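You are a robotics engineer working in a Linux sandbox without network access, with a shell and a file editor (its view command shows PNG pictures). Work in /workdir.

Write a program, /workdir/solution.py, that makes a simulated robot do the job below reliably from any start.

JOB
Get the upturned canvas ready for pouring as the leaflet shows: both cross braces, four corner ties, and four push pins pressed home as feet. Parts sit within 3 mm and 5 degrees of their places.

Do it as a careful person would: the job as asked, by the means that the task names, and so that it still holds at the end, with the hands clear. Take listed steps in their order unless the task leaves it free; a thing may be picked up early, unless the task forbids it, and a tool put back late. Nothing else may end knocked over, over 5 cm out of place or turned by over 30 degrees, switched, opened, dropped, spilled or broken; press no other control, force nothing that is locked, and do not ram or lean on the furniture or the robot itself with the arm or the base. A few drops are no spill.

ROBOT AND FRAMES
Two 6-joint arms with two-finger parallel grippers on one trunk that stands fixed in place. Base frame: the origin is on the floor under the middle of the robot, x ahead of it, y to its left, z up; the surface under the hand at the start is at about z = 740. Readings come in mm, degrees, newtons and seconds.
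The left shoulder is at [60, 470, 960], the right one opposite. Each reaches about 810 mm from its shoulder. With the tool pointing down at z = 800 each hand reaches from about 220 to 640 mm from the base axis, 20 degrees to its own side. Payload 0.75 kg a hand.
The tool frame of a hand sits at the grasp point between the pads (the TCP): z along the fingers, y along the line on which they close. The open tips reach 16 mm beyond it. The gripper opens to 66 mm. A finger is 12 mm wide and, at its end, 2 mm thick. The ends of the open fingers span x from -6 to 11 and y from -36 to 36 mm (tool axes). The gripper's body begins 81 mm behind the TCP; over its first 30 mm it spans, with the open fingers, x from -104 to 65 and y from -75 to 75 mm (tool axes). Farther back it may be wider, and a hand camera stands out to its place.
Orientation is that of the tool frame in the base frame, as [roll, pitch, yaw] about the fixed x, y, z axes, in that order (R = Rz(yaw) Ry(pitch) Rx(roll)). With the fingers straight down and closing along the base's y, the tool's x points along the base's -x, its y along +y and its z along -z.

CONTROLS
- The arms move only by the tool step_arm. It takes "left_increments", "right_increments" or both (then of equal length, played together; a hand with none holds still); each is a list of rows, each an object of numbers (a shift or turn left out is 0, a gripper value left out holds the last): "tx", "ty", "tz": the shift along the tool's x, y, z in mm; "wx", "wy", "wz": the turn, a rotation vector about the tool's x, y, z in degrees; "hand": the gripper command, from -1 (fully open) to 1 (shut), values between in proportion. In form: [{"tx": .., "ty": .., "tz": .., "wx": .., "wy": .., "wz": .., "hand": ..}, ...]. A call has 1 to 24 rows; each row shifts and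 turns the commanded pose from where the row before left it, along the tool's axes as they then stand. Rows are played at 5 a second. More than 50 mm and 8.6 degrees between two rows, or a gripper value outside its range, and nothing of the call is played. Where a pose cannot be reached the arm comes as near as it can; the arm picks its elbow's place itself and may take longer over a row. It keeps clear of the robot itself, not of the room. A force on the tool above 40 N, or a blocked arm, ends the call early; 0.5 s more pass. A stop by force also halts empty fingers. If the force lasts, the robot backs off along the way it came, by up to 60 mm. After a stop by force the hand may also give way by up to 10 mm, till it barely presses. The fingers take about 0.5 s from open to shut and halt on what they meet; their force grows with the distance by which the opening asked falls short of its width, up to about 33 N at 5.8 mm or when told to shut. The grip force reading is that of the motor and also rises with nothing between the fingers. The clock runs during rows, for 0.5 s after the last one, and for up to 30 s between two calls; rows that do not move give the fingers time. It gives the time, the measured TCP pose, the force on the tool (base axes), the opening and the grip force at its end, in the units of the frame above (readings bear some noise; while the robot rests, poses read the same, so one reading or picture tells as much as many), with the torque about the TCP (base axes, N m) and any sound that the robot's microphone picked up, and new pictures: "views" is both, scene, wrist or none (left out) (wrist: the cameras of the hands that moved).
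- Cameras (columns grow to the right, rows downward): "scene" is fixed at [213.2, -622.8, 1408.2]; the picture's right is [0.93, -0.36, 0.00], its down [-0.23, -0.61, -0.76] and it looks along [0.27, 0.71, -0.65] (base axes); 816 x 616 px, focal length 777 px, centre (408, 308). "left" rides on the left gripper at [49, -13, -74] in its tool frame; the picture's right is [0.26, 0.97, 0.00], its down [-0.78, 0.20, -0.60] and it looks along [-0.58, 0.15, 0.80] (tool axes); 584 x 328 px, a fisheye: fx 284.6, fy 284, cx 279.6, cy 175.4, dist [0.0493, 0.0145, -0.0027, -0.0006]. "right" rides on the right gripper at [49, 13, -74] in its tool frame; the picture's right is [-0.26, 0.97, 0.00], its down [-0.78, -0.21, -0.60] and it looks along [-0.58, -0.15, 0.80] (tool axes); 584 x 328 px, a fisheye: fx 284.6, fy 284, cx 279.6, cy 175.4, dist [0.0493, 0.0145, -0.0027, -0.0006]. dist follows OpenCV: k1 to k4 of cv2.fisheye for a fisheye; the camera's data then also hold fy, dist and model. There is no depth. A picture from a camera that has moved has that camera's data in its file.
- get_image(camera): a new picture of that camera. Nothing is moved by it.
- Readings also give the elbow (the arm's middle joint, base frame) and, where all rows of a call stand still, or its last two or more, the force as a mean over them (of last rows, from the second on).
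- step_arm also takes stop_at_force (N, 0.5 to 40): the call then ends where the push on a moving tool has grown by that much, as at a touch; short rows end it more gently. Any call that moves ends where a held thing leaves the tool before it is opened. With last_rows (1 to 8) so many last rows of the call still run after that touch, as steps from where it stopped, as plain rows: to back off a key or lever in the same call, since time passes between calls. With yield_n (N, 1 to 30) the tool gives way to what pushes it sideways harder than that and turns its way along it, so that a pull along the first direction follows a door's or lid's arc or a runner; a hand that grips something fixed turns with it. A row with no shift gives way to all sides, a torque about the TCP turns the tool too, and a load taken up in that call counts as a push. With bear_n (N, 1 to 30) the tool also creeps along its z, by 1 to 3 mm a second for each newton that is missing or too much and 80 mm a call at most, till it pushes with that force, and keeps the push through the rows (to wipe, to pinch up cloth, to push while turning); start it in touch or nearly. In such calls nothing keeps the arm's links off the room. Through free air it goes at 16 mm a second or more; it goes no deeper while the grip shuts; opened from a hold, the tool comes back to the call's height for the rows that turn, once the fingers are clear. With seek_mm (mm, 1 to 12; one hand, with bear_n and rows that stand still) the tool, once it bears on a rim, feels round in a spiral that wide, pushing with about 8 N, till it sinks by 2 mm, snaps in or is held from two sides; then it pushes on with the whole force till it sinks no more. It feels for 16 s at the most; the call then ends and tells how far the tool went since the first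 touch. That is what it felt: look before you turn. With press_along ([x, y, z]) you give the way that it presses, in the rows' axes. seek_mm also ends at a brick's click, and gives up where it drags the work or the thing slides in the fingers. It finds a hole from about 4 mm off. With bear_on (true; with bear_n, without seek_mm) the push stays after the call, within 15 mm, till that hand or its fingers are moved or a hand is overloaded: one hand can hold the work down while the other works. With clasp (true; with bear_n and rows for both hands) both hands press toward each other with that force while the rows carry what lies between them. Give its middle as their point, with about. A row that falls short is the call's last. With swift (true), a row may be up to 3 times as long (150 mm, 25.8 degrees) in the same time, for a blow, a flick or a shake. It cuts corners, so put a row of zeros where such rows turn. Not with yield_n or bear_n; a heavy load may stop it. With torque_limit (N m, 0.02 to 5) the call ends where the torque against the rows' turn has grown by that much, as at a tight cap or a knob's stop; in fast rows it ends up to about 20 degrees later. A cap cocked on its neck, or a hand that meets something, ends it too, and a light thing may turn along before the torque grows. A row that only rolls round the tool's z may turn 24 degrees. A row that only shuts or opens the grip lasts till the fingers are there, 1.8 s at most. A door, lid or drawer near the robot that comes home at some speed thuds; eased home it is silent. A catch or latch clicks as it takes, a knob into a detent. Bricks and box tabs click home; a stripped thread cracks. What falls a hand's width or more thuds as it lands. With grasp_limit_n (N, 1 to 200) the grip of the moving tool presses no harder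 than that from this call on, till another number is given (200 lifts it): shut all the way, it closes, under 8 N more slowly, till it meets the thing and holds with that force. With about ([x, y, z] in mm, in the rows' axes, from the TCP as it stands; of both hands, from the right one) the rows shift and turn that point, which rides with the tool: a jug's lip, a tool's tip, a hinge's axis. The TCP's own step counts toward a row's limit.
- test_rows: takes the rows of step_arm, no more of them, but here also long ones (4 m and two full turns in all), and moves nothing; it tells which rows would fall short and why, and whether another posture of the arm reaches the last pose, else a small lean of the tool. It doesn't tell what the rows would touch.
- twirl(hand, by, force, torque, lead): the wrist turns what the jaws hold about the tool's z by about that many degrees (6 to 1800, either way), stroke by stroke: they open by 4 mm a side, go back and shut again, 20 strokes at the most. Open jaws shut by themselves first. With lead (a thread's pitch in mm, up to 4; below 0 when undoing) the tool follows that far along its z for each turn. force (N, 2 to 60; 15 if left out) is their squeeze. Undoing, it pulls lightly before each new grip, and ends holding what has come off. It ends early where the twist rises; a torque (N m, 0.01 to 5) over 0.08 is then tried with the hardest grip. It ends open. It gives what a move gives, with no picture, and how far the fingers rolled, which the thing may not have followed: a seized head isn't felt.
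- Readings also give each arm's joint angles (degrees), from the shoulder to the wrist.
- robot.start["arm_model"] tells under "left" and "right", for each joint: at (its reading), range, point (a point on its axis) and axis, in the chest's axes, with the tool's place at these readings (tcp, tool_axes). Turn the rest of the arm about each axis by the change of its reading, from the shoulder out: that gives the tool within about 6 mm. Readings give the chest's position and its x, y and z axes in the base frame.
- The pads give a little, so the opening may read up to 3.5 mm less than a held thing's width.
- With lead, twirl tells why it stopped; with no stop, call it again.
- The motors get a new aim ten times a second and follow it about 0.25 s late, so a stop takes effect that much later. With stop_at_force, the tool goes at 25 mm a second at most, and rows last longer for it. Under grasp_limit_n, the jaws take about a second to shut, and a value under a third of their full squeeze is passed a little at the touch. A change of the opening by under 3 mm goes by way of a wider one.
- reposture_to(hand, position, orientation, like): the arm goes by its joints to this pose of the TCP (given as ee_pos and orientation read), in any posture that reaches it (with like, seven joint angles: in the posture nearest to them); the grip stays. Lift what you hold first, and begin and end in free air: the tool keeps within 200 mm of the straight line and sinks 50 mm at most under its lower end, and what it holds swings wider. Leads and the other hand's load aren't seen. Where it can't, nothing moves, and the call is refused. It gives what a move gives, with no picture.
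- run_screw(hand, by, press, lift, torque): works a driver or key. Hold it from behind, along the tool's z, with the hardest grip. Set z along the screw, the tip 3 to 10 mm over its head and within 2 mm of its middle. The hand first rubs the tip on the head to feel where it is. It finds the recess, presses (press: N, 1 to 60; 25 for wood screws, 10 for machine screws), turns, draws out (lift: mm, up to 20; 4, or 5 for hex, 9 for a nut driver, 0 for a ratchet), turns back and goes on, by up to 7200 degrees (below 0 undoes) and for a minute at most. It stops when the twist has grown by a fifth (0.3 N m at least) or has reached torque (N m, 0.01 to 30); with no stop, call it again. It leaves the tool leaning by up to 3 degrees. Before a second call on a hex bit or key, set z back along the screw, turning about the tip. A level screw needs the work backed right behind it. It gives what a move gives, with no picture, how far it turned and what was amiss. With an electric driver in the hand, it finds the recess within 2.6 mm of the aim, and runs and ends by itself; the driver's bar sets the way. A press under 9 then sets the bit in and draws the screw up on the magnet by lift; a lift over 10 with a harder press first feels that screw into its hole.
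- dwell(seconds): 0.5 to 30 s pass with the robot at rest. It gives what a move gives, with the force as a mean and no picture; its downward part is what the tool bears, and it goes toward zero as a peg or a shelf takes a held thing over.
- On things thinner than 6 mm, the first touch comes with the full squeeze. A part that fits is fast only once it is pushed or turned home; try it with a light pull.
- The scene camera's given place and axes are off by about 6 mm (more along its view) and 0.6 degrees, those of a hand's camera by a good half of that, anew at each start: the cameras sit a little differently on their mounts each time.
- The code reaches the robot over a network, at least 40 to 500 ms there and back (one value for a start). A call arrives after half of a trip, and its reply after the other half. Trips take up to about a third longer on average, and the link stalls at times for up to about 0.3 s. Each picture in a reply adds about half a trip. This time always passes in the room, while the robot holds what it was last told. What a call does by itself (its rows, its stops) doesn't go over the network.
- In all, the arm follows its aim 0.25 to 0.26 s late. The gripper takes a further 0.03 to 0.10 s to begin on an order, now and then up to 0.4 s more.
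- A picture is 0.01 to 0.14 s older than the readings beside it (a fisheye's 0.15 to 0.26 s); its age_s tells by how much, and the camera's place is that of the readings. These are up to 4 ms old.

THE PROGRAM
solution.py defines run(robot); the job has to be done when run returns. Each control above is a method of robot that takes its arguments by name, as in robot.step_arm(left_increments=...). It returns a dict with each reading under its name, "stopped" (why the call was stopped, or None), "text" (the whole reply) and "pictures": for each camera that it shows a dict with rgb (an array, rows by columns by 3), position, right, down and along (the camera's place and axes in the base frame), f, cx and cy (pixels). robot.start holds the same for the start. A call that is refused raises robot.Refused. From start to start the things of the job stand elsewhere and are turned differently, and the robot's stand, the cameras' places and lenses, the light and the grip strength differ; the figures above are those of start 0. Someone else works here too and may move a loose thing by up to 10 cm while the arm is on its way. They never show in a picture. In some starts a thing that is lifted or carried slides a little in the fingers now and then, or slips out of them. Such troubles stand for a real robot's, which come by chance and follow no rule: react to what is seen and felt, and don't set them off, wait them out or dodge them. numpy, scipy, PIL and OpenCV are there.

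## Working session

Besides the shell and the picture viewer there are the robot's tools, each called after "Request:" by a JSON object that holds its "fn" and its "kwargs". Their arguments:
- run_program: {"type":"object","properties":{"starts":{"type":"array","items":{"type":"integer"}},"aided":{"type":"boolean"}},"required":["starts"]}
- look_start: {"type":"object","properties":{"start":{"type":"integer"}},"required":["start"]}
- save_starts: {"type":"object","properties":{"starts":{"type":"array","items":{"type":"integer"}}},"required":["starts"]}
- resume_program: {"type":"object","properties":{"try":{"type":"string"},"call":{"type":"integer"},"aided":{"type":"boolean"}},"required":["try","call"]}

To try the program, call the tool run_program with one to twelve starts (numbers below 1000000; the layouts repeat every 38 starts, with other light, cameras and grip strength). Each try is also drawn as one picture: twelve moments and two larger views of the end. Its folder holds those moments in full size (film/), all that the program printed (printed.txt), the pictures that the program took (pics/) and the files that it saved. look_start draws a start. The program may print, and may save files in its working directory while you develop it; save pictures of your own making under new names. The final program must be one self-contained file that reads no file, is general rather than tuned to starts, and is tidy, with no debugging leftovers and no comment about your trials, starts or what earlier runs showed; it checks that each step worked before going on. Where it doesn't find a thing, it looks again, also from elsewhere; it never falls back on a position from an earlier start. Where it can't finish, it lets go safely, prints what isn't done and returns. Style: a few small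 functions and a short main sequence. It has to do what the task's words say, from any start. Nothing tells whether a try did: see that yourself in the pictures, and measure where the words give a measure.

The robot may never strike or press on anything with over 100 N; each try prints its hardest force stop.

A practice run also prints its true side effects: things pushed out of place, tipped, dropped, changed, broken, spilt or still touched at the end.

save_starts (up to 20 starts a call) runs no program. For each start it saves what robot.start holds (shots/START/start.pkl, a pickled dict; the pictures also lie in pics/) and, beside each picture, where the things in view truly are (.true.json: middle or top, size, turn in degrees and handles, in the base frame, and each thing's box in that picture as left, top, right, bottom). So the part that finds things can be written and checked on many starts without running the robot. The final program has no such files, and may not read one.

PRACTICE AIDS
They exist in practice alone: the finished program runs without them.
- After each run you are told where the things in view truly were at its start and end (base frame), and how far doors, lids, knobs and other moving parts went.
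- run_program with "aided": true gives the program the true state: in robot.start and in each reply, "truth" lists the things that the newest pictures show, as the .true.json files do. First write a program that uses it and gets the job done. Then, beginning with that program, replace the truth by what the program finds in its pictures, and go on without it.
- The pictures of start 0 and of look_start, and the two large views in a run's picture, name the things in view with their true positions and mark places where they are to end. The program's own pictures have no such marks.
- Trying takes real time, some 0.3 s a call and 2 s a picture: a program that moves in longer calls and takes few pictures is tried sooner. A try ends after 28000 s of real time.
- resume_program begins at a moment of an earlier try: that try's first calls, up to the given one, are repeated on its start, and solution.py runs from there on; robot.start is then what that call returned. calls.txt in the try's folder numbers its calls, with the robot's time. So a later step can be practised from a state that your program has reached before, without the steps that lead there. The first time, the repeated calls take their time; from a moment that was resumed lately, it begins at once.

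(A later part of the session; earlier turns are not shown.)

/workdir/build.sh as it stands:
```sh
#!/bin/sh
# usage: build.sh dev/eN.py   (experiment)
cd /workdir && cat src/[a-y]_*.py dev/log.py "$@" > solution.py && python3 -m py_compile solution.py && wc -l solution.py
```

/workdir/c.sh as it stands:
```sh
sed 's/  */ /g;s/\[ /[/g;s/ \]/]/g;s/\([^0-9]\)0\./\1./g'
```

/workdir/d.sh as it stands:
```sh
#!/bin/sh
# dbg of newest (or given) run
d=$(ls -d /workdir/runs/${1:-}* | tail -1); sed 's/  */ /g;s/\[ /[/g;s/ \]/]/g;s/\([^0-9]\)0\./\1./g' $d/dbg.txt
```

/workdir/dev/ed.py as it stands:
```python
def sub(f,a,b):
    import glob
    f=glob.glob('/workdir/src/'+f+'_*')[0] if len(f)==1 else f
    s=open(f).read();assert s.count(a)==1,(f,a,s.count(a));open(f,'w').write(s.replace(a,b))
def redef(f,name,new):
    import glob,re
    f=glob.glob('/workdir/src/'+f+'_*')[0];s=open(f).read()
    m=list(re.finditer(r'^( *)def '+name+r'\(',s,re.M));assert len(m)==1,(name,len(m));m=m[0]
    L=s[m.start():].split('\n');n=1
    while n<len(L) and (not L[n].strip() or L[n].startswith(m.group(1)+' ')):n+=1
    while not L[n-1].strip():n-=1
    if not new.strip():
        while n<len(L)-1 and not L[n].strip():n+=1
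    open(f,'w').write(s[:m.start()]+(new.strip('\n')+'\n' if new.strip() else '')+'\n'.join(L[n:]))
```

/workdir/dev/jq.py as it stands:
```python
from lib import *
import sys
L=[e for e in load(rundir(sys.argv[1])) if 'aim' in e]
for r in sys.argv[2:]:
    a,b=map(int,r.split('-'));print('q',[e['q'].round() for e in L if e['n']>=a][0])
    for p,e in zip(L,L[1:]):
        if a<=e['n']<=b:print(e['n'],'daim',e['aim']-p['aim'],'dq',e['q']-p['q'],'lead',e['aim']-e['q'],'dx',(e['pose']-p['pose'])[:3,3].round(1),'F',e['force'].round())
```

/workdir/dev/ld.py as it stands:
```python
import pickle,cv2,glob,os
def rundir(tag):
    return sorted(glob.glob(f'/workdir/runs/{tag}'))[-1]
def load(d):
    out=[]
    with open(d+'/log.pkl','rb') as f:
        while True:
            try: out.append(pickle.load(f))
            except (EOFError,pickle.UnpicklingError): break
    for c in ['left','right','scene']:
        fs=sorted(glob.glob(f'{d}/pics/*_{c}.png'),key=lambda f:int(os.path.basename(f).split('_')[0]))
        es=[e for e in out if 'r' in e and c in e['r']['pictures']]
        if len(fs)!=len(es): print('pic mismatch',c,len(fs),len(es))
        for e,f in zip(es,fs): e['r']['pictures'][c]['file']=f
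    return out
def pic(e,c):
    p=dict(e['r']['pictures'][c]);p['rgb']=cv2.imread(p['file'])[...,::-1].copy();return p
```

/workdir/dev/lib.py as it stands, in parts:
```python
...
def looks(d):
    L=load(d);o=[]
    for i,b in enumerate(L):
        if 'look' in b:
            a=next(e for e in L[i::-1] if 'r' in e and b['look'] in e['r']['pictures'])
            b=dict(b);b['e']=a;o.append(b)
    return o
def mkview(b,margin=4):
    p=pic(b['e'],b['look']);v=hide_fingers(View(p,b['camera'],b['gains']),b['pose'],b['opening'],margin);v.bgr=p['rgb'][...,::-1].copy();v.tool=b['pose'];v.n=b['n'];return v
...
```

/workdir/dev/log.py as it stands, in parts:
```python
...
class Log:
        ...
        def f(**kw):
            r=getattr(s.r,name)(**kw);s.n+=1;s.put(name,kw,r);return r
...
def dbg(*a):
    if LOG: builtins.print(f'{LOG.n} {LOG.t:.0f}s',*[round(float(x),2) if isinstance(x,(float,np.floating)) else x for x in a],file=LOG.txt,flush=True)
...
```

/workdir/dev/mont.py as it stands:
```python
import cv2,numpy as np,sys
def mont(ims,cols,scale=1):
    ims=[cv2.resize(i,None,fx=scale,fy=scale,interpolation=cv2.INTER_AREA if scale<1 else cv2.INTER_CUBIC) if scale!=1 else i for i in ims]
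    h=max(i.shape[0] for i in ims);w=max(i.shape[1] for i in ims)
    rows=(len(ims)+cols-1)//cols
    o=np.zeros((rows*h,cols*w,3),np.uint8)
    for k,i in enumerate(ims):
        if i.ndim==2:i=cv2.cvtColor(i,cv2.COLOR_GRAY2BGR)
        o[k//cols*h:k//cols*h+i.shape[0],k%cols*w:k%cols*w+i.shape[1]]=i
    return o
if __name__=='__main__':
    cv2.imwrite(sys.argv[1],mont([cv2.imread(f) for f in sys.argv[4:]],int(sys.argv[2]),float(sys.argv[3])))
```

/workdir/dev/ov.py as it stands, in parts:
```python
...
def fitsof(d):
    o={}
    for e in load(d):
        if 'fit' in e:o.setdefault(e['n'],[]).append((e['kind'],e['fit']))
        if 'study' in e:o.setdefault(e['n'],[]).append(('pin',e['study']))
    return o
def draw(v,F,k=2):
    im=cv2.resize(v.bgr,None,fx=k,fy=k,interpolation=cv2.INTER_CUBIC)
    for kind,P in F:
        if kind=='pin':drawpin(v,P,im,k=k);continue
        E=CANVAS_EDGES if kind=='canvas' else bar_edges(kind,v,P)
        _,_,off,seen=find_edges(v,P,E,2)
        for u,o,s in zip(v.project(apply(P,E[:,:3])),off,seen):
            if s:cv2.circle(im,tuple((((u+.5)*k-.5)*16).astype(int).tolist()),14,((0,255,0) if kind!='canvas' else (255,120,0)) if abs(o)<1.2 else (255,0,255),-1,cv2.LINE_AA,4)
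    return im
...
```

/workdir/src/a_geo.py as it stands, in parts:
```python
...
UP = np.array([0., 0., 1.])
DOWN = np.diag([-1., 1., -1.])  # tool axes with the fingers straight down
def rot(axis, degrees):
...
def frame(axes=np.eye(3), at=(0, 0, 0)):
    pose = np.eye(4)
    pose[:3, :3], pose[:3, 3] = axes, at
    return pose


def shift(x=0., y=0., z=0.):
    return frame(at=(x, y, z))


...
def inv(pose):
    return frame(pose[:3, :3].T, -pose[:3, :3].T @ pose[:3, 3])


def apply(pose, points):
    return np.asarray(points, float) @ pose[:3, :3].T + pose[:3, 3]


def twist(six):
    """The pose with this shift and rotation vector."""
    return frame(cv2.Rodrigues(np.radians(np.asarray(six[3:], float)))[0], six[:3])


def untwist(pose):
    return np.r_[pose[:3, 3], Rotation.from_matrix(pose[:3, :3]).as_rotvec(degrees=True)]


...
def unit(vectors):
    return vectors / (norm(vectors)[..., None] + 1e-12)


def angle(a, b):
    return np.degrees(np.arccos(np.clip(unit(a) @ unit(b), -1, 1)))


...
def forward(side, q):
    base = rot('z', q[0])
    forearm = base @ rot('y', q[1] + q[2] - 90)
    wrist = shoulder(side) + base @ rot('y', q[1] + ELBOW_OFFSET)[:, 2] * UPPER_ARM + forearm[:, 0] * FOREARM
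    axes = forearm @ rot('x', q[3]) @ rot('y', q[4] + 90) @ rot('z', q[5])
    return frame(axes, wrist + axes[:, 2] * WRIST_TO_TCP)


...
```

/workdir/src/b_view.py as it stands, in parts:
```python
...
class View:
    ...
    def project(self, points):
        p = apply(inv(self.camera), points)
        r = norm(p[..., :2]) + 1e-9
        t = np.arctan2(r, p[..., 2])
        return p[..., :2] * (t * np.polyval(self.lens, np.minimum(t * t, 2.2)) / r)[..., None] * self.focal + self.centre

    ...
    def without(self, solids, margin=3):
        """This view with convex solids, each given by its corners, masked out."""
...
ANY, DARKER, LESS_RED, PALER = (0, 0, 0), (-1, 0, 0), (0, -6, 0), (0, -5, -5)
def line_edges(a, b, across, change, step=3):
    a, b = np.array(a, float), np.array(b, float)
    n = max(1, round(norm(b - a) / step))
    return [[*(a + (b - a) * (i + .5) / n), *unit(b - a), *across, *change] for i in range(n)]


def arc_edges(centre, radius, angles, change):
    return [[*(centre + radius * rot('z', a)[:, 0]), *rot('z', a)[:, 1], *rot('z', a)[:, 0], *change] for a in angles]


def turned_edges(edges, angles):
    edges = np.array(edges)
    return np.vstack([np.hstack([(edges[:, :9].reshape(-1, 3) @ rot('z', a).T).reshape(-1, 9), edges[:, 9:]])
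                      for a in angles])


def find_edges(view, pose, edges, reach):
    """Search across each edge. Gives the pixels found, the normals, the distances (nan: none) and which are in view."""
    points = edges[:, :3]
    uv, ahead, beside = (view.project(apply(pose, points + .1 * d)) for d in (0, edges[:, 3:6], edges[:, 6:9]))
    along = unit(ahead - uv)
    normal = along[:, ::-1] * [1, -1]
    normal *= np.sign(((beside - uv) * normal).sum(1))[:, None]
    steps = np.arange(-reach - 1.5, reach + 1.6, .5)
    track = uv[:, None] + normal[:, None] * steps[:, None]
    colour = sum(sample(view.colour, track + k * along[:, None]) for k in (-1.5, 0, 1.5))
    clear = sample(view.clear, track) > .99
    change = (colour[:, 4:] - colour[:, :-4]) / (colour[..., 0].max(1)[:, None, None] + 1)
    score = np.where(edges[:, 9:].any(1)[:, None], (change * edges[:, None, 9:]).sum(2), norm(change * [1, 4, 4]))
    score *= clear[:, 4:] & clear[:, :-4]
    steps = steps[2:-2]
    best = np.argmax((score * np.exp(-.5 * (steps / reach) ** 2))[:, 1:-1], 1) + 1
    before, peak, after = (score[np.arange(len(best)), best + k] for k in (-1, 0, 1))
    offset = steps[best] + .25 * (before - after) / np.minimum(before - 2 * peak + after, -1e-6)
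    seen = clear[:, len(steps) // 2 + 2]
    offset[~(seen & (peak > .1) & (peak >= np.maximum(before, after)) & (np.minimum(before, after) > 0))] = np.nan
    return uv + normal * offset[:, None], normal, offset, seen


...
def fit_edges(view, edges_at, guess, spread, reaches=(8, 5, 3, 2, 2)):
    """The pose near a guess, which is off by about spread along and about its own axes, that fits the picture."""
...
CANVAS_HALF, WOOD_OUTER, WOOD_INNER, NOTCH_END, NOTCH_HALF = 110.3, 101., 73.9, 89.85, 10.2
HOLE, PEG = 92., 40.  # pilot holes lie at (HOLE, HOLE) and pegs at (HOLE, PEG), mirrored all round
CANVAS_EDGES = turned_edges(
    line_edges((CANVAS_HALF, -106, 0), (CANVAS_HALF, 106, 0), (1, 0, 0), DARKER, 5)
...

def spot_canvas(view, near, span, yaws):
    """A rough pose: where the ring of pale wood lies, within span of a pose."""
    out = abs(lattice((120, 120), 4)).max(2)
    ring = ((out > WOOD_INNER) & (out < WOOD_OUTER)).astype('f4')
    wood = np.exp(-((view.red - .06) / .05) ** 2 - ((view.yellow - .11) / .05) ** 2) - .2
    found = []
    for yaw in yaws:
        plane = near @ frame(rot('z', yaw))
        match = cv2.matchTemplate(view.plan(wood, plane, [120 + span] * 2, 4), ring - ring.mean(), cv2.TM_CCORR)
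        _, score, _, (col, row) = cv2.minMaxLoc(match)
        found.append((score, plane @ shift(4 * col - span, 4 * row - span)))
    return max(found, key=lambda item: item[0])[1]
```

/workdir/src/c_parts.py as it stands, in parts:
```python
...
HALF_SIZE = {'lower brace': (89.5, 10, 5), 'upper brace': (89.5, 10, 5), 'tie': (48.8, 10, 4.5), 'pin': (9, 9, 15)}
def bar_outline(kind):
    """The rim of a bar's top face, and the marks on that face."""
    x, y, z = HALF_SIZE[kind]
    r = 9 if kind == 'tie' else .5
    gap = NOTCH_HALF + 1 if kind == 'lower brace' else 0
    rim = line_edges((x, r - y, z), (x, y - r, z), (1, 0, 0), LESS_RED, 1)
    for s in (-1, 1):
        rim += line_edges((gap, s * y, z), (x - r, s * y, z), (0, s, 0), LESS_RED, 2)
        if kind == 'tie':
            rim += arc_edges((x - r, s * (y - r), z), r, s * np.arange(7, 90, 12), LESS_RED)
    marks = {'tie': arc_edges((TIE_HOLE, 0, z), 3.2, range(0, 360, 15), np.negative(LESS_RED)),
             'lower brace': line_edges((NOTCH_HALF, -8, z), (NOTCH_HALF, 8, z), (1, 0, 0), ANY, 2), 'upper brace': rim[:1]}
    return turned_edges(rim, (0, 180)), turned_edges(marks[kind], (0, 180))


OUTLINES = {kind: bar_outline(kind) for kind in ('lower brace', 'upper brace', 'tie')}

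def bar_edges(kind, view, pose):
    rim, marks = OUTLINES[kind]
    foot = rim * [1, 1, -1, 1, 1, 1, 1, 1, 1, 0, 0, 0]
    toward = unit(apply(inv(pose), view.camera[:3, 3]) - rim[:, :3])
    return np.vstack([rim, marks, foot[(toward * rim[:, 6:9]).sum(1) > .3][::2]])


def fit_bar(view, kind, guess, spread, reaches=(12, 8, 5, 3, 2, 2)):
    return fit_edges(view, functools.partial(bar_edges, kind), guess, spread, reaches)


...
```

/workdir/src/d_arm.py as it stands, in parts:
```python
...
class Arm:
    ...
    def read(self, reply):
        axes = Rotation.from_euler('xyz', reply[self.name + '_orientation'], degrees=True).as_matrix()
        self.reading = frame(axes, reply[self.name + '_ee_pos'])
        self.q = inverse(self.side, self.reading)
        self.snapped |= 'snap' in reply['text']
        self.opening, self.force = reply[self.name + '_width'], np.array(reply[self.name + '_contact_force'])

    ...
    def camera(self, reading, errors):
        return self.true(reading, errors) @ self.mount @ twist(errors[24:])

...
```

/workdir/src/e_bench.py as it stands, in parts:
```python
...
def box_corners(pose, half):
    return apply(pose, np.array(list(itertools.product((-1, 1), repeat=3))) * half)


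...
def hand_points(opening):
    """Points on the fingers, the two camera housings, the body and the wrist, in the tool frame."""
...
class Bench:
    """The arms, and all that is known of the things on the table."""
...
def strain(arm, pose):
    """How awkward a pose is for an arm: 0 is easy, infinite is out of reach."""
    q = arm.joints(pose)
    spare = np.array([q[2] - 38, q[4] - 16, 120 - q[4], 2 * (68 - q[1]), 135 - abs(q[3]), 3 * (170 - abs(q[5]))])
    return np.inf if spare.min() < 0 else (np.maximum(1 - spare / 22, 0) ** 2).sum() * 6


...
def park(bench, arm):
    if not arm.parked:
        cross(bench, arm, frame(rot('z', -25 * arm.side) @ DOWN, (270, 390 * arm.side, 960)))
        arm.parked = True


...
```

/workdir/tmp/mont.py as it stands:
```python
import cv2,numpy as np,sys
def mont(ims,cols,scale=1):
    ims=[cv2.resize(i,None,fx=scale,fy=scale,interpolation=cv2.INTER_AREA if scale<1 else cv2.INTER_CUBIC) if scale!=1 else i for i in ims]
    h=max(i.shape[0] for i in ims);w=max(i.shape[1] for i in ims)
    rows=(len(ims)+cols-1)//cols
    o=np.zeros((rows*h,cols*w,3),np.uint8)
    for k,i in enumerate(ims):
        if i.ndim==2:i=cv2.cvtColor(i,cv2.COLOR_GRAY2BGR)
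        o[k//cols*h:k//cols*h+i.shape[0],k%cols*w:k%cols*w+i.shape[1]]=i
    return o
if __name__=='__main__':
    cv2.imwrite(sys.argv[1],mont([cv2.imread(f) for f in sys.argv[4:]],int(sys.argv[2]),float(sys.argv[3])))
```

```bash
cd /workdir/dev && python3 - <<'EOF'
from ed import *
s=open('../src/b_view.py').read()
a=s.index('CANVAS_EDGES = ');b=s.index('def spot_canvas')
s=s[:a]+'''QUARTERS = (0, 90, 180, 270)
CANVAS_MARKS = turned_edges(line_edges((WOOD_OUTER, -99, 0), (WOOD_OUTER, 99, 0), (1, 0, 0), PALER, 2)
                            + arc_edges((HOLE, HOLE, 0), 4.6, range(0, 360, 24), (1, -3, 0)), QUARTERS)
CANVAS_RIMS = turned_edges(line_edges((CANVAS_HALF, -106, 0), (CANVAS_HALF, 106, 0), (1, 0, 0), DARKER, 5)
                           + line_edges((NOTCH_END, -8, 0), (NOTCH_END, 8, 0), (-1, 0, 0), ANY)
                           + [edge for s in (-1, 1) for edge in
                              line_edges((WOOD_INNER, 13 * s, 0), (WOOD_INNER, 71 * s, 0), (-1, 0, 0), ANY)
                              + line_edges((76, NOTCH_HALF * s, 0), (88, NOTCH_HALF * s, 0), (0, -s, 0), ANY)], QUARTERS)


def facing(view, pose, rims):
    """How squarely the wall under each rim faces the camera; below zero it is hidden."""
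    return (unit(apply(inv(pose), view.camera[:3, 3]) - rims[:, :3]) * rims[:, 6:9]).sum(1)


def canvas_edges(view, pose):
    """The marks on the frame, and those rims that can't be taken for the foot of their wall."""
    wall = facing(view, pose, CANVAS_RIMS)
    return np.vstack([CANVAS_MARKS, CANVAS_RIMS[(wall < .01) | (wall > .35) & ~CANVAS_RIMS[:, 9:].any(1)]])


def fit_canvas(view, guess, spread, reaches=(8, 5, 3, 2, 2)):
    return fit_edges(view, canvas_edges, guess, spread, reaches)


'''+s[b:]
open('../src/b_view.py','w').write(s)
redef('c','bar_edges','''
def bar_edges(kind, view, pose):
    """A bar's marks and its outline in the picture: the rim, or the foot where the side is in view."""
    outline, marks = OUTLINES[kind][0].copy(), OUTLINES[kind][1]
    outline[facing(view, pose, outline) > 0, 2] *= -1
    return np.vstack([outline, marks])
''')
sub('ov.py',"CANVAS_EDGES if","canvas_edges(v,P) if")
EOF
cat > t7.py <<'EOF'
from ov import *
import collections
R=collections.defaultdict(list)
for t in sys.argv[1:]:
    d=rundir(t);F=fitsof(d)
    for b in looks(d):
        if b['n'] not in F:continue
        v=mkview(b)
        for kind,P in F[b['n']]:
            if kind=='pin':continue
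            if kind=='canvas':
                w=v.without([box_corners(Q,HALF_SIZE[k]) for k,Q in F[b['n']] if k!='canvas']);f=fit_canvas(w,P,(3,3,1,.15,.15,2));E=canvas_edges(w,f.pose)
                m=abs(E[:,:2]).max(1);tag=np.where(abs(m-101)<.01,'woodout',np.where(m>105,'outer',np.where(abs(m-73.9)<.01,'inner',np.where(E[:,9]>0,'ring','notch'))))
                tag=[a+('+' if c>.1 and a in('inner','notch') else '') for a,c in zip(tag,facing(w,f.pose,E))]
            else:
                w=v;f=fit_bar(v,kind,P,(2,2,1,.5,2,2));E=bar_edges(kind,v,f.pose);n=len(OUTLINES[kind][0])
                tag=[kind[-3:]+('H' if b['opening']<20 else ' ')+('mark' if i>=n else ('side' if abs(e[7])>.9 else 'end')+('foot' if e[2]<0 else '')) for i,e in enumerate(E)]
            _,nor,off,seen=find_edges(w,f.pose,E,3);uv=w.project(apply(f.pose,E[:,:3]));sc=((w.project(apply(f.pose,E[:,:3]+.1*E[:,6:9]))-uv)*nor).sum(1)*10
            R['share '+kind[-3:]+('H' if b['opening']<20 else ' ')].append((f.share,f.matched))
            if f.share>.5:
                for a,o,s,k in zip(tag,off,seen,sc):
                    if s:R[a].append((o,o/k))
for k in sorted(R):
    x=np.array(R[k]);print(k,len(x),'found %.2f'%np.isfinite(x[:,0]).mean(),'px',np.nanpercentile(x[:,0],[16,50,84]),'mm %.2f'%np.nanmedian(x[:,1]))
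EOF
python3 t7.py 018_start2 018_start34 | ../c.sh; python3 ov.py 018_start2 -147,-187,-219,-254
```

```text
ace end 304 found .89 px [-.1 -.01 .08] mm -.01
ace endfoot 23 found .04 px [.05 .05 .05] mm .02
ace mark 106 found .49 px [-.07 .07 .49] mm .06
ace side 1127 found .89 px [-.12 . .13] mm .00
ace sidefoot 814 found .90 px [-.15 -.02 .12] mm -.01
aceHend 240 found .92 px [-.1 . .09] mm .00
aceHendfoot 95 found .40 px [-.22 -.02 .19] mm -.01
aceHmark 127 found .42 px [-.33 .02 .45] mm .01
aceHside 1032 found .80 px [-.16 -.01 .16] mm -.00
aceHsidefoot 297 found .73 px [-.23 -.02 .15] mm -.01
inner 676 found .95 px [-.16 -.02 .07] mm -.01
inner+ 768 found .92 px [-.01 .08 .18] mm .06
notch 51 found .78 px [-.41 -.25 -.05] mm -.14
notch+ 59 found .92 px [-.59 -.39 -.11] mm -.35
outer 969 found .85 px [-.53 -.12 .1] mm -.10
ring 417 found .86 px [-.14 .08 .5] mm .04
share ace 12 found 1.00 px [.72 .85 .93] mm 161.00
share aceH 16 found 1.00 px [.61 .67 .76] mm 76.50
share tie 21 found 1.00 px [.6 .73 .82] mm 111.00
share tieH 16 found 1.00 px [.56 .67 .71] mm 69.50
share vas 7 found 1.00 px [.8 .84 .89] mm 244.00
share vasH 20 found 1.00 px [.84 .87 .94] mm 186.50
tie end 318 found .85 px [-.37 -. .39] mm -.00
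tie endfoot 8 found 1.00 px [-.12 .14 .38] mm .04
tie mark 841 found .74 px [-.51 -.08 .25] mm -.03
tie side 1240 found .90 px [-.07 .06 .23] mm .03
tie sidefoot 310 found .94 px [-.14 -.03 .1] mm -.01
tieHend 231 found .72 px [-.16 .08 .48] mm .05
tieHendfoot 40 found .60 px [-.44 .07 .56] mm .02
tieHmark 662 found .79 px [-.25 .06 .4] mm .03
tieHside 478 found .82 px [-.18 -.02 .1] mm -.01
tieHsidefoot 267 found .72 px [-.18 .12 .52] mm .04
woodout 2567 found .92 px [-.06 .03 .11] mm .02
```

View /workdir/tmp/a.jpg

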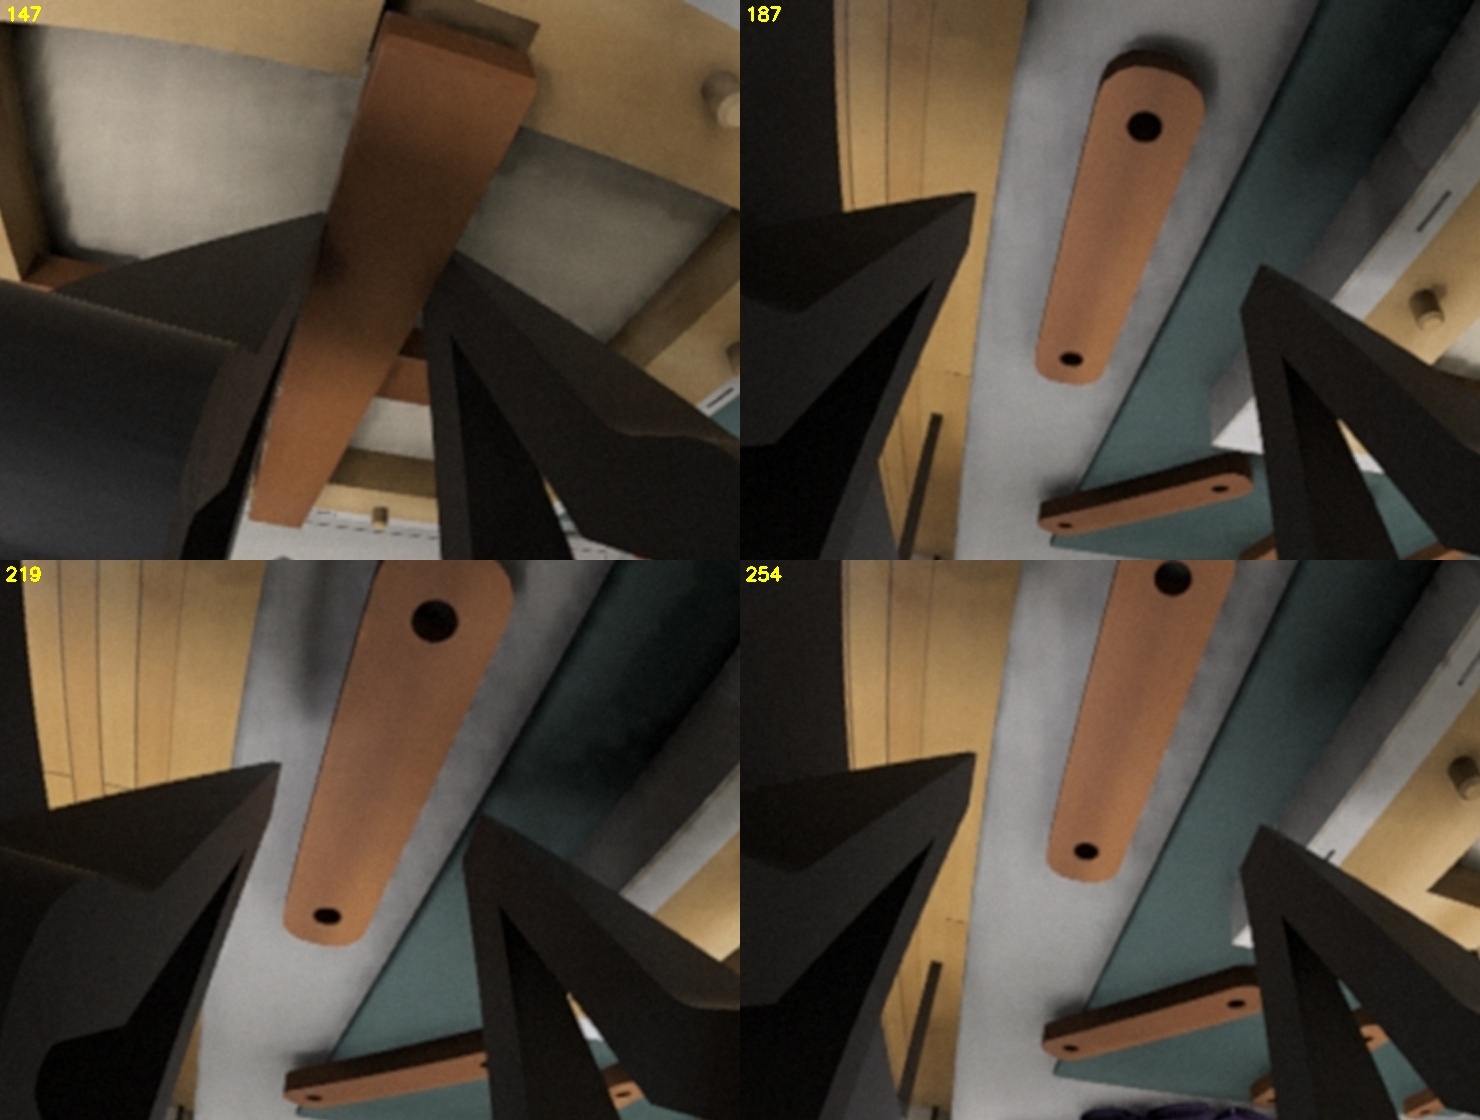

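```bash
cd /workdir/dev && python3 - <<'EOF'
from ed import *
sub('b','''    best = np.argmax((score * np.exp(-.5 * (steps / reach) ** 2))[:, 1:-1], 1) + 1
''','''    peaks = (score[:, 1:-1] >= np.maximum(score[:, :-2], score[:, 2:])) & (np.minimum(score[:, :-2], score[:, 2:]) > 0)
    best = np.argmax((score * np.exp(-.5 * (steps / reach) ** 2))[:, 1:-1] * peaks, 1) + 1
''')
sub('b',"(peak > .1) & (peak >= np.maximum(before, after)) & (np.minimum(before, after) > 0))]","(peak > .07) & peaks.any(1))]")
sub('c',"range(0, 360, 15), np.negative(LESS_RED))","range(0, 360, 15), (1, 0, 0))")
EOF
python3 t7.py 018_start2 018_start34 | ../c.sh | grep 'share\|mark\|ring\|end'; python3 jq.py 018_start2 220-228 | ../c.sh; python3 - <<'EOF'
from ld import *
for e in load(rundir('018_start2')):
    if 'r' in e and 225<e['n']<230:print(e['n'],e['r'].get('left_width'),e['r'].get('left_gripper_force'))
EOF
```

```text
ace end 304 found 1.00 px [-.11 -.01 .09] mm -.01
ace endfoot 31 found .97 px [-2.86 -2.27 -.14] mm -.77
ace mark 106 found .86 px [-1.48 .05 1.51] mm .04
aceHend 240 found .99 px [-.14 .01 .11] mm .00
aceHendfoot 95 found .47 px [-.25 -.04 .31] mm -.01
aceHmark 127 found .59 px [-.36 .16 .79] mm .10
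ring 417 found .97 px [-.18 .1 .57] mm .05
share ace 12 found 1.00 px [.91 .97 1.] mm 191.50
share aceH 16 found 1.00 px [.86 .91 .94] mm 99.00
share tie 21 found 1.00 px [.97 .99 1.] mm 149.00
share tieH 16 found 1.00 px [.83 .94 .98] mm 103.50
share vas 7 found 1.00 px [.91 .94 .96] mm 264.00
share vasH 20 found 1.00 px [.94 .96 .99] mm 209.00
tie end 330 found .98 px [-.29 .02 .37] mm .01
tie endfoot 21 found .52 px [-1.22 -.01 .33] mm -.00
tie mark 889 found .98 px [-.38 -.02 .41] mm -.01
tieHend 256 found .91 px [-.38 .07 .5] mm .04
tieHendfoot 40 found 1.00 px [-.23 .21 .84] mm .06
tieHmark 709 found .94 px [-.16 .13 .6] mm .05
q [-72. 54. 62. -5. 51. 21.]
220 daim [-.06 1.45 .74 .48 -1.31 -.25] dq [.01 .04 1.11 .48 -1.31 -.11] lead [-.35 .8 -.02 .15 -.12 -.4] dx [1. 2.4 -5.6] F [. . 2.]
221 daim [. .03 -.33 -. -.03 .] dq [. .03 -. -. -.03 .] lead [-.35 .8 -.35 .15 -.12 -.4] dx [-. -. -.3] F [. . 3.]
222 daim [-.27 .66 -.25 .26 -.5 -.21] dq [-. -.01 .05 .03 -.04 -.12] lead [-.61 1.48 -.65 .38 -.58 -.5] dx [-. .1 -.1] F [. -1. 4.]
223 daim [-.31 .71 -.33 .28 -.51 -.08] dq [. .01 -. -. -.01 .] lead [-.92 2.18 -.98 .66 -1.07 -.58] dx [-. -. -.1] F [1. . 4.]
224 daim [-.35 .75 -.37 .32 -.54 -.13] dq [. . . . . .] lead [-1.26 2.93 -1.34 .98 -1.61 -.71] dx [. . .] F [1. -. 4.]
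225 daim [-.35 .75 -.37 .32 -.54 -.17] dq [-.02 .06 -.15 .01 .09 -.04] lead [-1.59 3.61 -1.56 1.29 -2.24 -.84] dx [-.1 -.4 .1] F [1. -. 5.]
226 daim [-.33 .7 -.13 .31 -.6 -.06] dq [. -.02 .04 -. -.02 .01] lead [-1.92 4.33 -1.73 1.6 -2.82 -.9] dx [. .1 -.] F [1. 1. 5.]
227 daim [1.58 -3.55 1.41 -1.52 2.72 .36] dq [.01 -.02 .03 -.07 .02 -.14] lead [-.35 .8 -.35 .15 -.12 -.4] dx [-.1 .1 .1] F [. 2. 3.]
228 daim [.35 -.8 .35 -.15 .12 .4] dq [-. -.22 .51 -.1 -.59 -.11] lead [. .22 -.51 .1 .59 .11] dx [-.2 .1 -.1] F [2. -9. 2.]
226 35.0 0.0
227 0.0 18.6
228 0.0 18.2
229 30.0 0.1
```

```bash
cd /workdir && cat > dev/e12.py <<'EOF'
def run(robot):
    robot=Log(robot);b=Bench(robot);a=b.arms[0];park(b,b.arms[1]);R=robot.r
    def test(P):
        via=shift(z=120)@P
        rows=[dict(zip(('tx','ty','tz','wx','wy','wz'),untwist(inv(x)@y).round(3).tolist())) for x,y in ((a.reading,via),(via,P))]
        return R.test_rows(left_increments=rows)
    r=test(forward(1,np.array([-74,58,61,-4,49,21])));dbg({k:v for k,v in r.items() if k!='pictures'})
    ok=test(forward(1,np.array([-50,50,62,-5,51,21])));dbg({k:v for k,v in ok.items() if k!='pictures'})
    for y,yaw,lean in [(y,yaw,0) for y in (-80,0,100,200,300) for yaw in (0,-90,-180)]+[(y,0,45) for y in (0,100,200,300)]:
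        lo,hi=100,420
        for _ in range(6):
            x=(lo+hi)/2;t=test(frame(rot('y',-lean)@rot('z',yaw)@DOWN,(x,y,760)))['text']
            if t==ok['text'] or (y<0 and x>255):hi=x
            else:lo=x;why=t
        dbg(y,yaw,lean,hi,why[:100].replace('\n',' '))
EOF
./build.sh dev/e12.py
```

```text
1479 solution.py
```

Request:
{"fn": "run_program", "kwargs": {"starts": [2], "aided": true}}

```text
start 2: the program ran to its end; ended at 39 s after 117 calls; force stops 0; side effects: none; picture: runs/019_start2/film.png
truly, at the start (base frame, mm): upturned canvas middle [385.0, -48.0, 759.0], turned -90.0 degrees; cross brace middle [385.0, 98.0, 751.0], turned -180.0 degrees; cross brace middle [385.0, 146.0, 751.0], turned -180.0 degrees; corner tie middle [272.0, -226.0, 750.0], turned 50.0 degrees; corner tie middle [359.0, -246.0, 750.0], turned -92.0 degrees; corner tie middle [411.0, -246.0, 750.0], turned -89.0 degrees; corner tie middle [463.0, -246.0, 750.0], turned -94.0 degrees; red push pin middle [237.0, 168.0, 749.0], turned 57.0 degrees; red push pin middle [236.0, 105.0, 749.0], turned 93.0 degrees; red push pin middle [531.0, 178.0, 753.0], turned -84.0 degrees; red push pin middle [483.0, 323.0, 749.0], turned -20.0 degrees; prep board middle [385.0, -48.0, 748.0], turned -90.0 degrees; yellow t-shirt middle [362.0, 330.0, 763.0], its own corners (two of the hem, then the upper outer ends) [[271.0, 339.0, 742.0], [320.0, 261.0, 755.0], [387.0, 229.0, 751.0], [360.0, 437.0, 741.0]], the middle of its top edge [453.0, 266.0, 754.0], 24% lying open; leaflet middle [643.0, -48.0, 873.0], turned -90.0 degrees
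truly, at the end (base frame, mm): upturned canvas middle [385.0, -48.0, 759.0], turned -90.0 degrees; cross brace middle [385.0, 98.0, 751.0], turned -180.0 degrees; cross brace middle [385.0, 146.0, 751.0], turned -180.0 degrees; corner tie middle [272.0, -226.0, 750.0], turned 50.0 degrees; corner tie middle [359.0, -246.0, 750.0], turned -92.0 degrees; corner tie middle [411.0, -246.0, 750.0], turned -89.0 degrees; corner tie middle [463.0, -246.0, 750.0], turned -94.0 degrees; red push pin middle [237.0, 168.0, 749.0], turned 57.0 degrees; red push pin middle [236.0, 105.0, 749.0], turned 93.0 degrees; red push pin middle [531.0, 178.0, 753.0], turned -84.0 degrees; red push pin middle [483.0, 323.0, 749.0], turned -20.0 degrees; purple t-shirt middle [349.0, -447.0, 761.0], its own corners (two of the hem, then the upper outer ends) [[306.0, -455.0, 745.0], [292.0, -428.0, 742.0], [335.0, -492.0, 741.0], [292.0, -374.0, 741.0]], the middle of its top edge [388.0, -458.0, 746.0], 27% lying open; teal paint jar middle [300.0, -650.0, 772.0], turned -100.0 degrees; folded teal t-shirt middle [600.0, -429.0, 770.0], turned -89.0 degrees; prep board middle [385.0, -48.0, 748.0], turned -90.0 degrees; pink paint jar middle [375.0, -715.0, 772.0], turned -87.0 degrees
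```

```bash
cd /workdir && ./d.sh | cut -c1-900
```

```text
0 0s cross right 760.0 [20.85 -22.21 131.83 -. 70.38 -4.15]
1 3s {'stopped': None, 'text': "left hand would fall short: row 2 (row 2: the arm would meet the robot's body; short by 107.0 mm and .0 degrees; no clear posture reaches the last pose from here)", 'left hand would fall short': "row 2 (row 2: the arm would meet the robot's body; short by 107.0 mm and .0 degrees; no clear posture reaches the last pose from here)", 'truth': [{'name': 'upturned canvas', 'centre': [385.0, -48.0, 759.0], 'size': [220.0, 220.0, 26.0], 'yaw': -90.0, 'tilt': 0, 'foot_top_z': [746.0, 772.0]}, {'name': 'cross brace', 'centre': [385.0, 98.0, 751.0], 'size': [179.0, 20.0, 10.0], 'yaw': -180.0, 'tilt': 0, 'foot_top_z': [746.0, 756.0]}, {'name': 'cross brace', 'centre': [385.0, 146.0, 751.0], 'size': [179.0, 20.0, 10.0], 'yaw': -180.0, 'tilt': 180, 'foot_top_z': [746.0, 756.0]}, {'name': 'corner tie', 'centre': [272.0, -226.0, 750.0], 'size': [98.0, 20.0, 9.0], 'yaw': 
1 3s {'stopped': None, 'text': 'every row is in reach', 'every row is in reach': '', 'truth': [{'name': 'upturned canvas', 'centre': [385.0, -48.0, 759.0], 'size': [220.0, 220.0, 26.0], 'yaw': -90.0, 'tilt': 0, 'foot_top_z': [746.0, 772.0]}, {'name': 'cross brace', 'centre': [385.0, 98.0, 751.0], 'size': [179.0, 20.0, 10.0], 'yaw': -180.0, 'tilt': 0, 'foot_top_z': [746.0, 756.0]}, {'name': 'cross brace', 'centre': [385.0, 146.0, 751.0], 'size': [179.0, 20.0, 10.0], 'yaw': -180.0, 'tilt': 180, 'foot_top_z': [746.0, 756.0]}, {'name': 'corner tie', 'centre': [272.0, -226.0, 750.0], 'size': [98.0, 20.0, 9.0], 'yaw': 50.0, 'tilt': 0, 'foot_top_z': [746.0, 755.0]}, {'name': 'corner tie', 'centre': [359.0, -246.0, 750.0], 'size': [98.0, 20.0, 9.0], 'yaw': -92.0, 'tilt': 0, 'foot_top_z':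 [746.0, 755.0]}, {'name': 'corner tie', 'centre': [411.0, -246.0, 750.0], 'size': [98.0, 20.0, 9.0], 'yaw': -
1 3s -80 0 0 205.0 left hand would fall short: row 2 (row 2: the arm would meet the robot's body; short by 24.0 mm and 
1 3s -80 -90 0 235.0 left hand would fall short: row 2 (row 2: the arm would meet the robot's body; short by 33.0 mm and 
1 3s -80 -180 0 205.0 left hand would fall short: row 2 (row 2: the arm would meet the robot's body; short by 22.0 mm and 
1 3s 0 0 0 205.0 left hand would fall short: row 2 (row 2: the arm would meet the robot's body; short by 25.0 mm and 
1 3s 0 -90 0 235.0 left hand would fall short: row 2 (row 2: the arm would meet the robot's body; short by 34.0 mm and 
1 3s 0 -180 0 205.0 left hand would fall short: row 2 (row 2: the arm would meet the robot's body; short by 24.0 mm and 
1 3s 100 0 0 205.0 left hand would fall short: row 2 (row 2: the arm would meet the robot's body; short by 27.0 mm and 
1 3s 100 -90 0 235.0 left hand would fall short: row 2 (row 2: the arm would meet the robot's body; short by 35.0 mm and 
1 3s 100 -180 0 205.0 left hand would fall short: row 2 (row 2: the arm would meet the robot's body; short by 25.0 mm and 
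1 3s 200 0 0 205.0 left hand would fall short: row 2 (row 2: the arm would meet the robot's body; short by 28.0 mm and 
1 3s 200 -90 0 235.0 left hand would fall short: row 2 (row 2: the arm would meet the robot's body; short by 37.0 mm and 
1 3s 200 -180 0 205.0 left hand would fall short: row 2 (row 2: the arm would meet the robot's body; short by 27.0 mm and 
1 3s 300 0 0 235.0 left hand would fall short: row 2 (row 2: the arm would meet the robot's body; short by 4.0 mm and 0
1 3s 300 -90 0 235.0 left hand would fall short: row 2 (row 2: the arm would meet the robot's body; short by 40.0 mm and 
1 3s 300 -180 0 205.0 left hand would fall short: row 2 (row 2: the arm would meet the robot's body; short by 29.0 mm and 
1 3s 0 0 45 280.0 left hand would fall short: row 2 (row 2: the arm would meet the robot's body; short by 56.0 mm and 
1 3s 100 0 45 280.0 left hand would fall short: row 2 (row 2: the arm would meet the robot's body; short by 58.0 mm and 
1 3s 200 0 45 300.0 left hand would fall short: row 2 (row 2: the arm would meet the robot's body; short by 4.0 mm and 0
1 3s 300 0 45 310.0 left hand would fall short: row 2 (row 2: joint 6 at its end (1 is at the shoulder); short by 5.0 mm
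```

```bash
cd /workdir && cat > dev/e12.py <<'EOF'
def run(robot):
    robot=Log(robot);b=Bench(robot);a=b.arms[0];park(b,b.arms[1]);R=robot.r;rs=np.random.RandomState(0);out=[]
    def test(P):
        via=shift(30,0,0)@P
        rows=[dict(zip(('tx','ty','tz','wx','wy','wz'),untwist(inv(x)@y).round(3).tolist())) for x,y in ((a.reading,via),(via,P))]
        return R.test_rows(left_increments=rows)['text']
    while len(out)<45:
        A=twist([0,0,0,*rs.uniform([-25,-50],[25,25]),0])[:3,:3]@rot('z',rs.uniform(-200,100))@DOWN;y,z=rs.uniform(0,330),rs.choice([755,760,770,790,810,830])
        if strain(a,frame(A,(230,y,z)))>9:continue
        lo,hi=120,376;why=''
        for _ in range(7):
            x=(lo+hi)/2;t=test(frame(A,(x,y,z)))
            if 'every row' in t:hi=x
            else:lo=x;why=t
        out.append((frame(A,(hi,y,z)),why))
    pickle.dump(out,open('guard.pkl','wb'))
EOF
./build.sh dev/e12.py
```

```text
1480 solution.py
```

Request:
{"fn": "run_program", "kwargs": {"starts": [2], "aided": true}}

```text
start 2: the program ran to its end; ended at 102 s after 316 calls; force stops 0; side effects: none; picture: runs/020_start2/film.png
truly, at the start (base frame, mm): upturned canvas middle [385.0, -48.0, 759.0], turned -90.0 degrees; cross brace middle [385.0, 98.0, 751.0], turned -180.0 degrees; cross brace middle [385.0, 146.0, 751.0], turned -180.0 degrees; corner tie middle [272.0, -226.0, 750.0], turned 50.0 degrees; corner tie middle [359.0, -246.0, 750.0], turned -92.0 degrees; corner tie middle [411.0, -246.0, 750.0], turned -89.0 degrees; corner tie middle [463.0, -246.0, 750.0], turned -94.0 degrees; red push pin middle [237.0, 168.0, 749.0], turned 57.0 degrees; red push pin middle [236.0, 105.0, 749.0], turned 93.0 degrees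; red push pin middle [531.0, 178.0, 753.0], turned -84.0 degrees; red push pin middle [483.0, 323.0, 749.0], turned -20.0 degrees; prep board middle [385.0, -48.0, 748.0], turned -90.0 degrees; yellow t-shirt middle [362.0, 330.0, 763.0], its own corners (two of the hem, then the upper outer ends) [[271.0, 339.0, 742.0], [320.0, 261.0, 755.0], [387.0, 229.0, 751.0], [360.0, 437.0, 741.0]], the middle of its top edge [453.0, 266.0, 754.0], 24% lying open; leaflet middle [643.0, -48.0, 873.0], turned -90.0 degrees
truly, at the end (base frame, mm): upturned canvas middle [385.0, -48.0, 759.0], turned -90.0 degrees; cross brace middle [385.0, 98.0, 751.0], turned -180.0 degrees; cross brace middle [385.0, 146.0, 751.0], turned -180.0 degrees; corner tie middle [272.0, -226.0, 750.0], turned 50.0 degrees; corner tie middle [359.0, -246.0, 750.0], turned -92.0 degrees; corner tie middle [411.0, -246.0, 750.0], turned -89.0 degrees; corner tie middle [463.0, -246.0, 750.0], turned -94.0 degrees; red push pin middle [237.0, 168.0, 749.0], turned 57.0 degrees; red push pin middle [236.0, 105.0, 749.0], turned 93.0 degrees; red push pin middle [531.0, 178.0, 753.0], turned -84.0 degrees; red push pin middle [483.0, 323.0, 749.0], turned -20.0 degrees; purple t-shirt middle [349.0, -447.0, 761.0], its own corners (two of the hem, then the upper outer ends) [[306.0, -455.0, 745.0], [292.0, -428.0, 742.0], [335.0, -492.0, 741.0], [292.0, -374.0, 741.0]], the middle of its top edge [388.0, -458.0, 746.0], 27% lying open; teal paint jar middle [300.0, -650.0, 772.0], turned -100.0 degrees; folded teal t-shirt middle [600.0, -429.0, 770.0], turned -89.0 degrees; prep board middle [385.0, -48.0, 748.0], turned -90.0 degrees; pink paint jar middle [375.0, -715.0, 772.0], turned -87.0 degrees
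```

```bash
cd /workdir/dev && cat > t8.py <<'EOF'
from lib import *
G=pickle.load(open(rundir('020*')+'/guard.pkl','rb'))
print([w[40:70] for P,w in G if 'body' not in w]);G=[P for P,w in G if 'body' in w or not w]
H=hand_points(66)
for top in range(770,840,10):
    r=[]
    for P in G:
        p=apply(P,H);p=p[p[:,2]<top];r.append(p[:,0].min() if len(p) else 999)
    print(top,np.percentile(r,[0,10,25,50,75,90,100]).round())
print([(int(P[2,3]),int(P[0,3]),int(angle(P[:3,2],-UP))) for P in G if P[2,3]>780])
EOF
python3 t8.py
```

```text
['w 1: joint 6 at its end (1 is ', 'w 1: joint 6 at its end (1 is ', 'w 1: joint 6 at its end (1 is ', ': joint 6 at its end (1 is at ', 'w 1: joint 6 at its end (1 is ', 'w 1: joint 6 at its end (1 is ', 'w 1: joint 6 at its end (1 is ']
770 [157. 186. 194. 209. 999. 999. 999.]
780 [156. 178. 189. 200. 999. 999. 999.]
790 [156. 171. 178. 188. 233. 999. 999.]
800 [156. 166. 176. 182. 196. 999. 999.]
810 [156. 165. 172. 178. 188. 223. 999.]
820 [156. 164. 171. 175. 178. 182. 221.]
830 [156. 160. 166. 171. 173. 175. 177.]
[(810, 246, 22), (830, 208, 11), (830, 200, 29), (790, 218, 20), (790, 246, 24), (830, 200, 35), (790, 190, 18), (810, 230, 23), (790, 236, 16), (830, 186, 25), (790, 226, 12), (830, 192, 17), (830, 192, 13), (790, 252, 19), (810, 214, 17), (790, 296, 46), (830, 202, 24), (790, 230, 22), (810, 216, 9)]
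```

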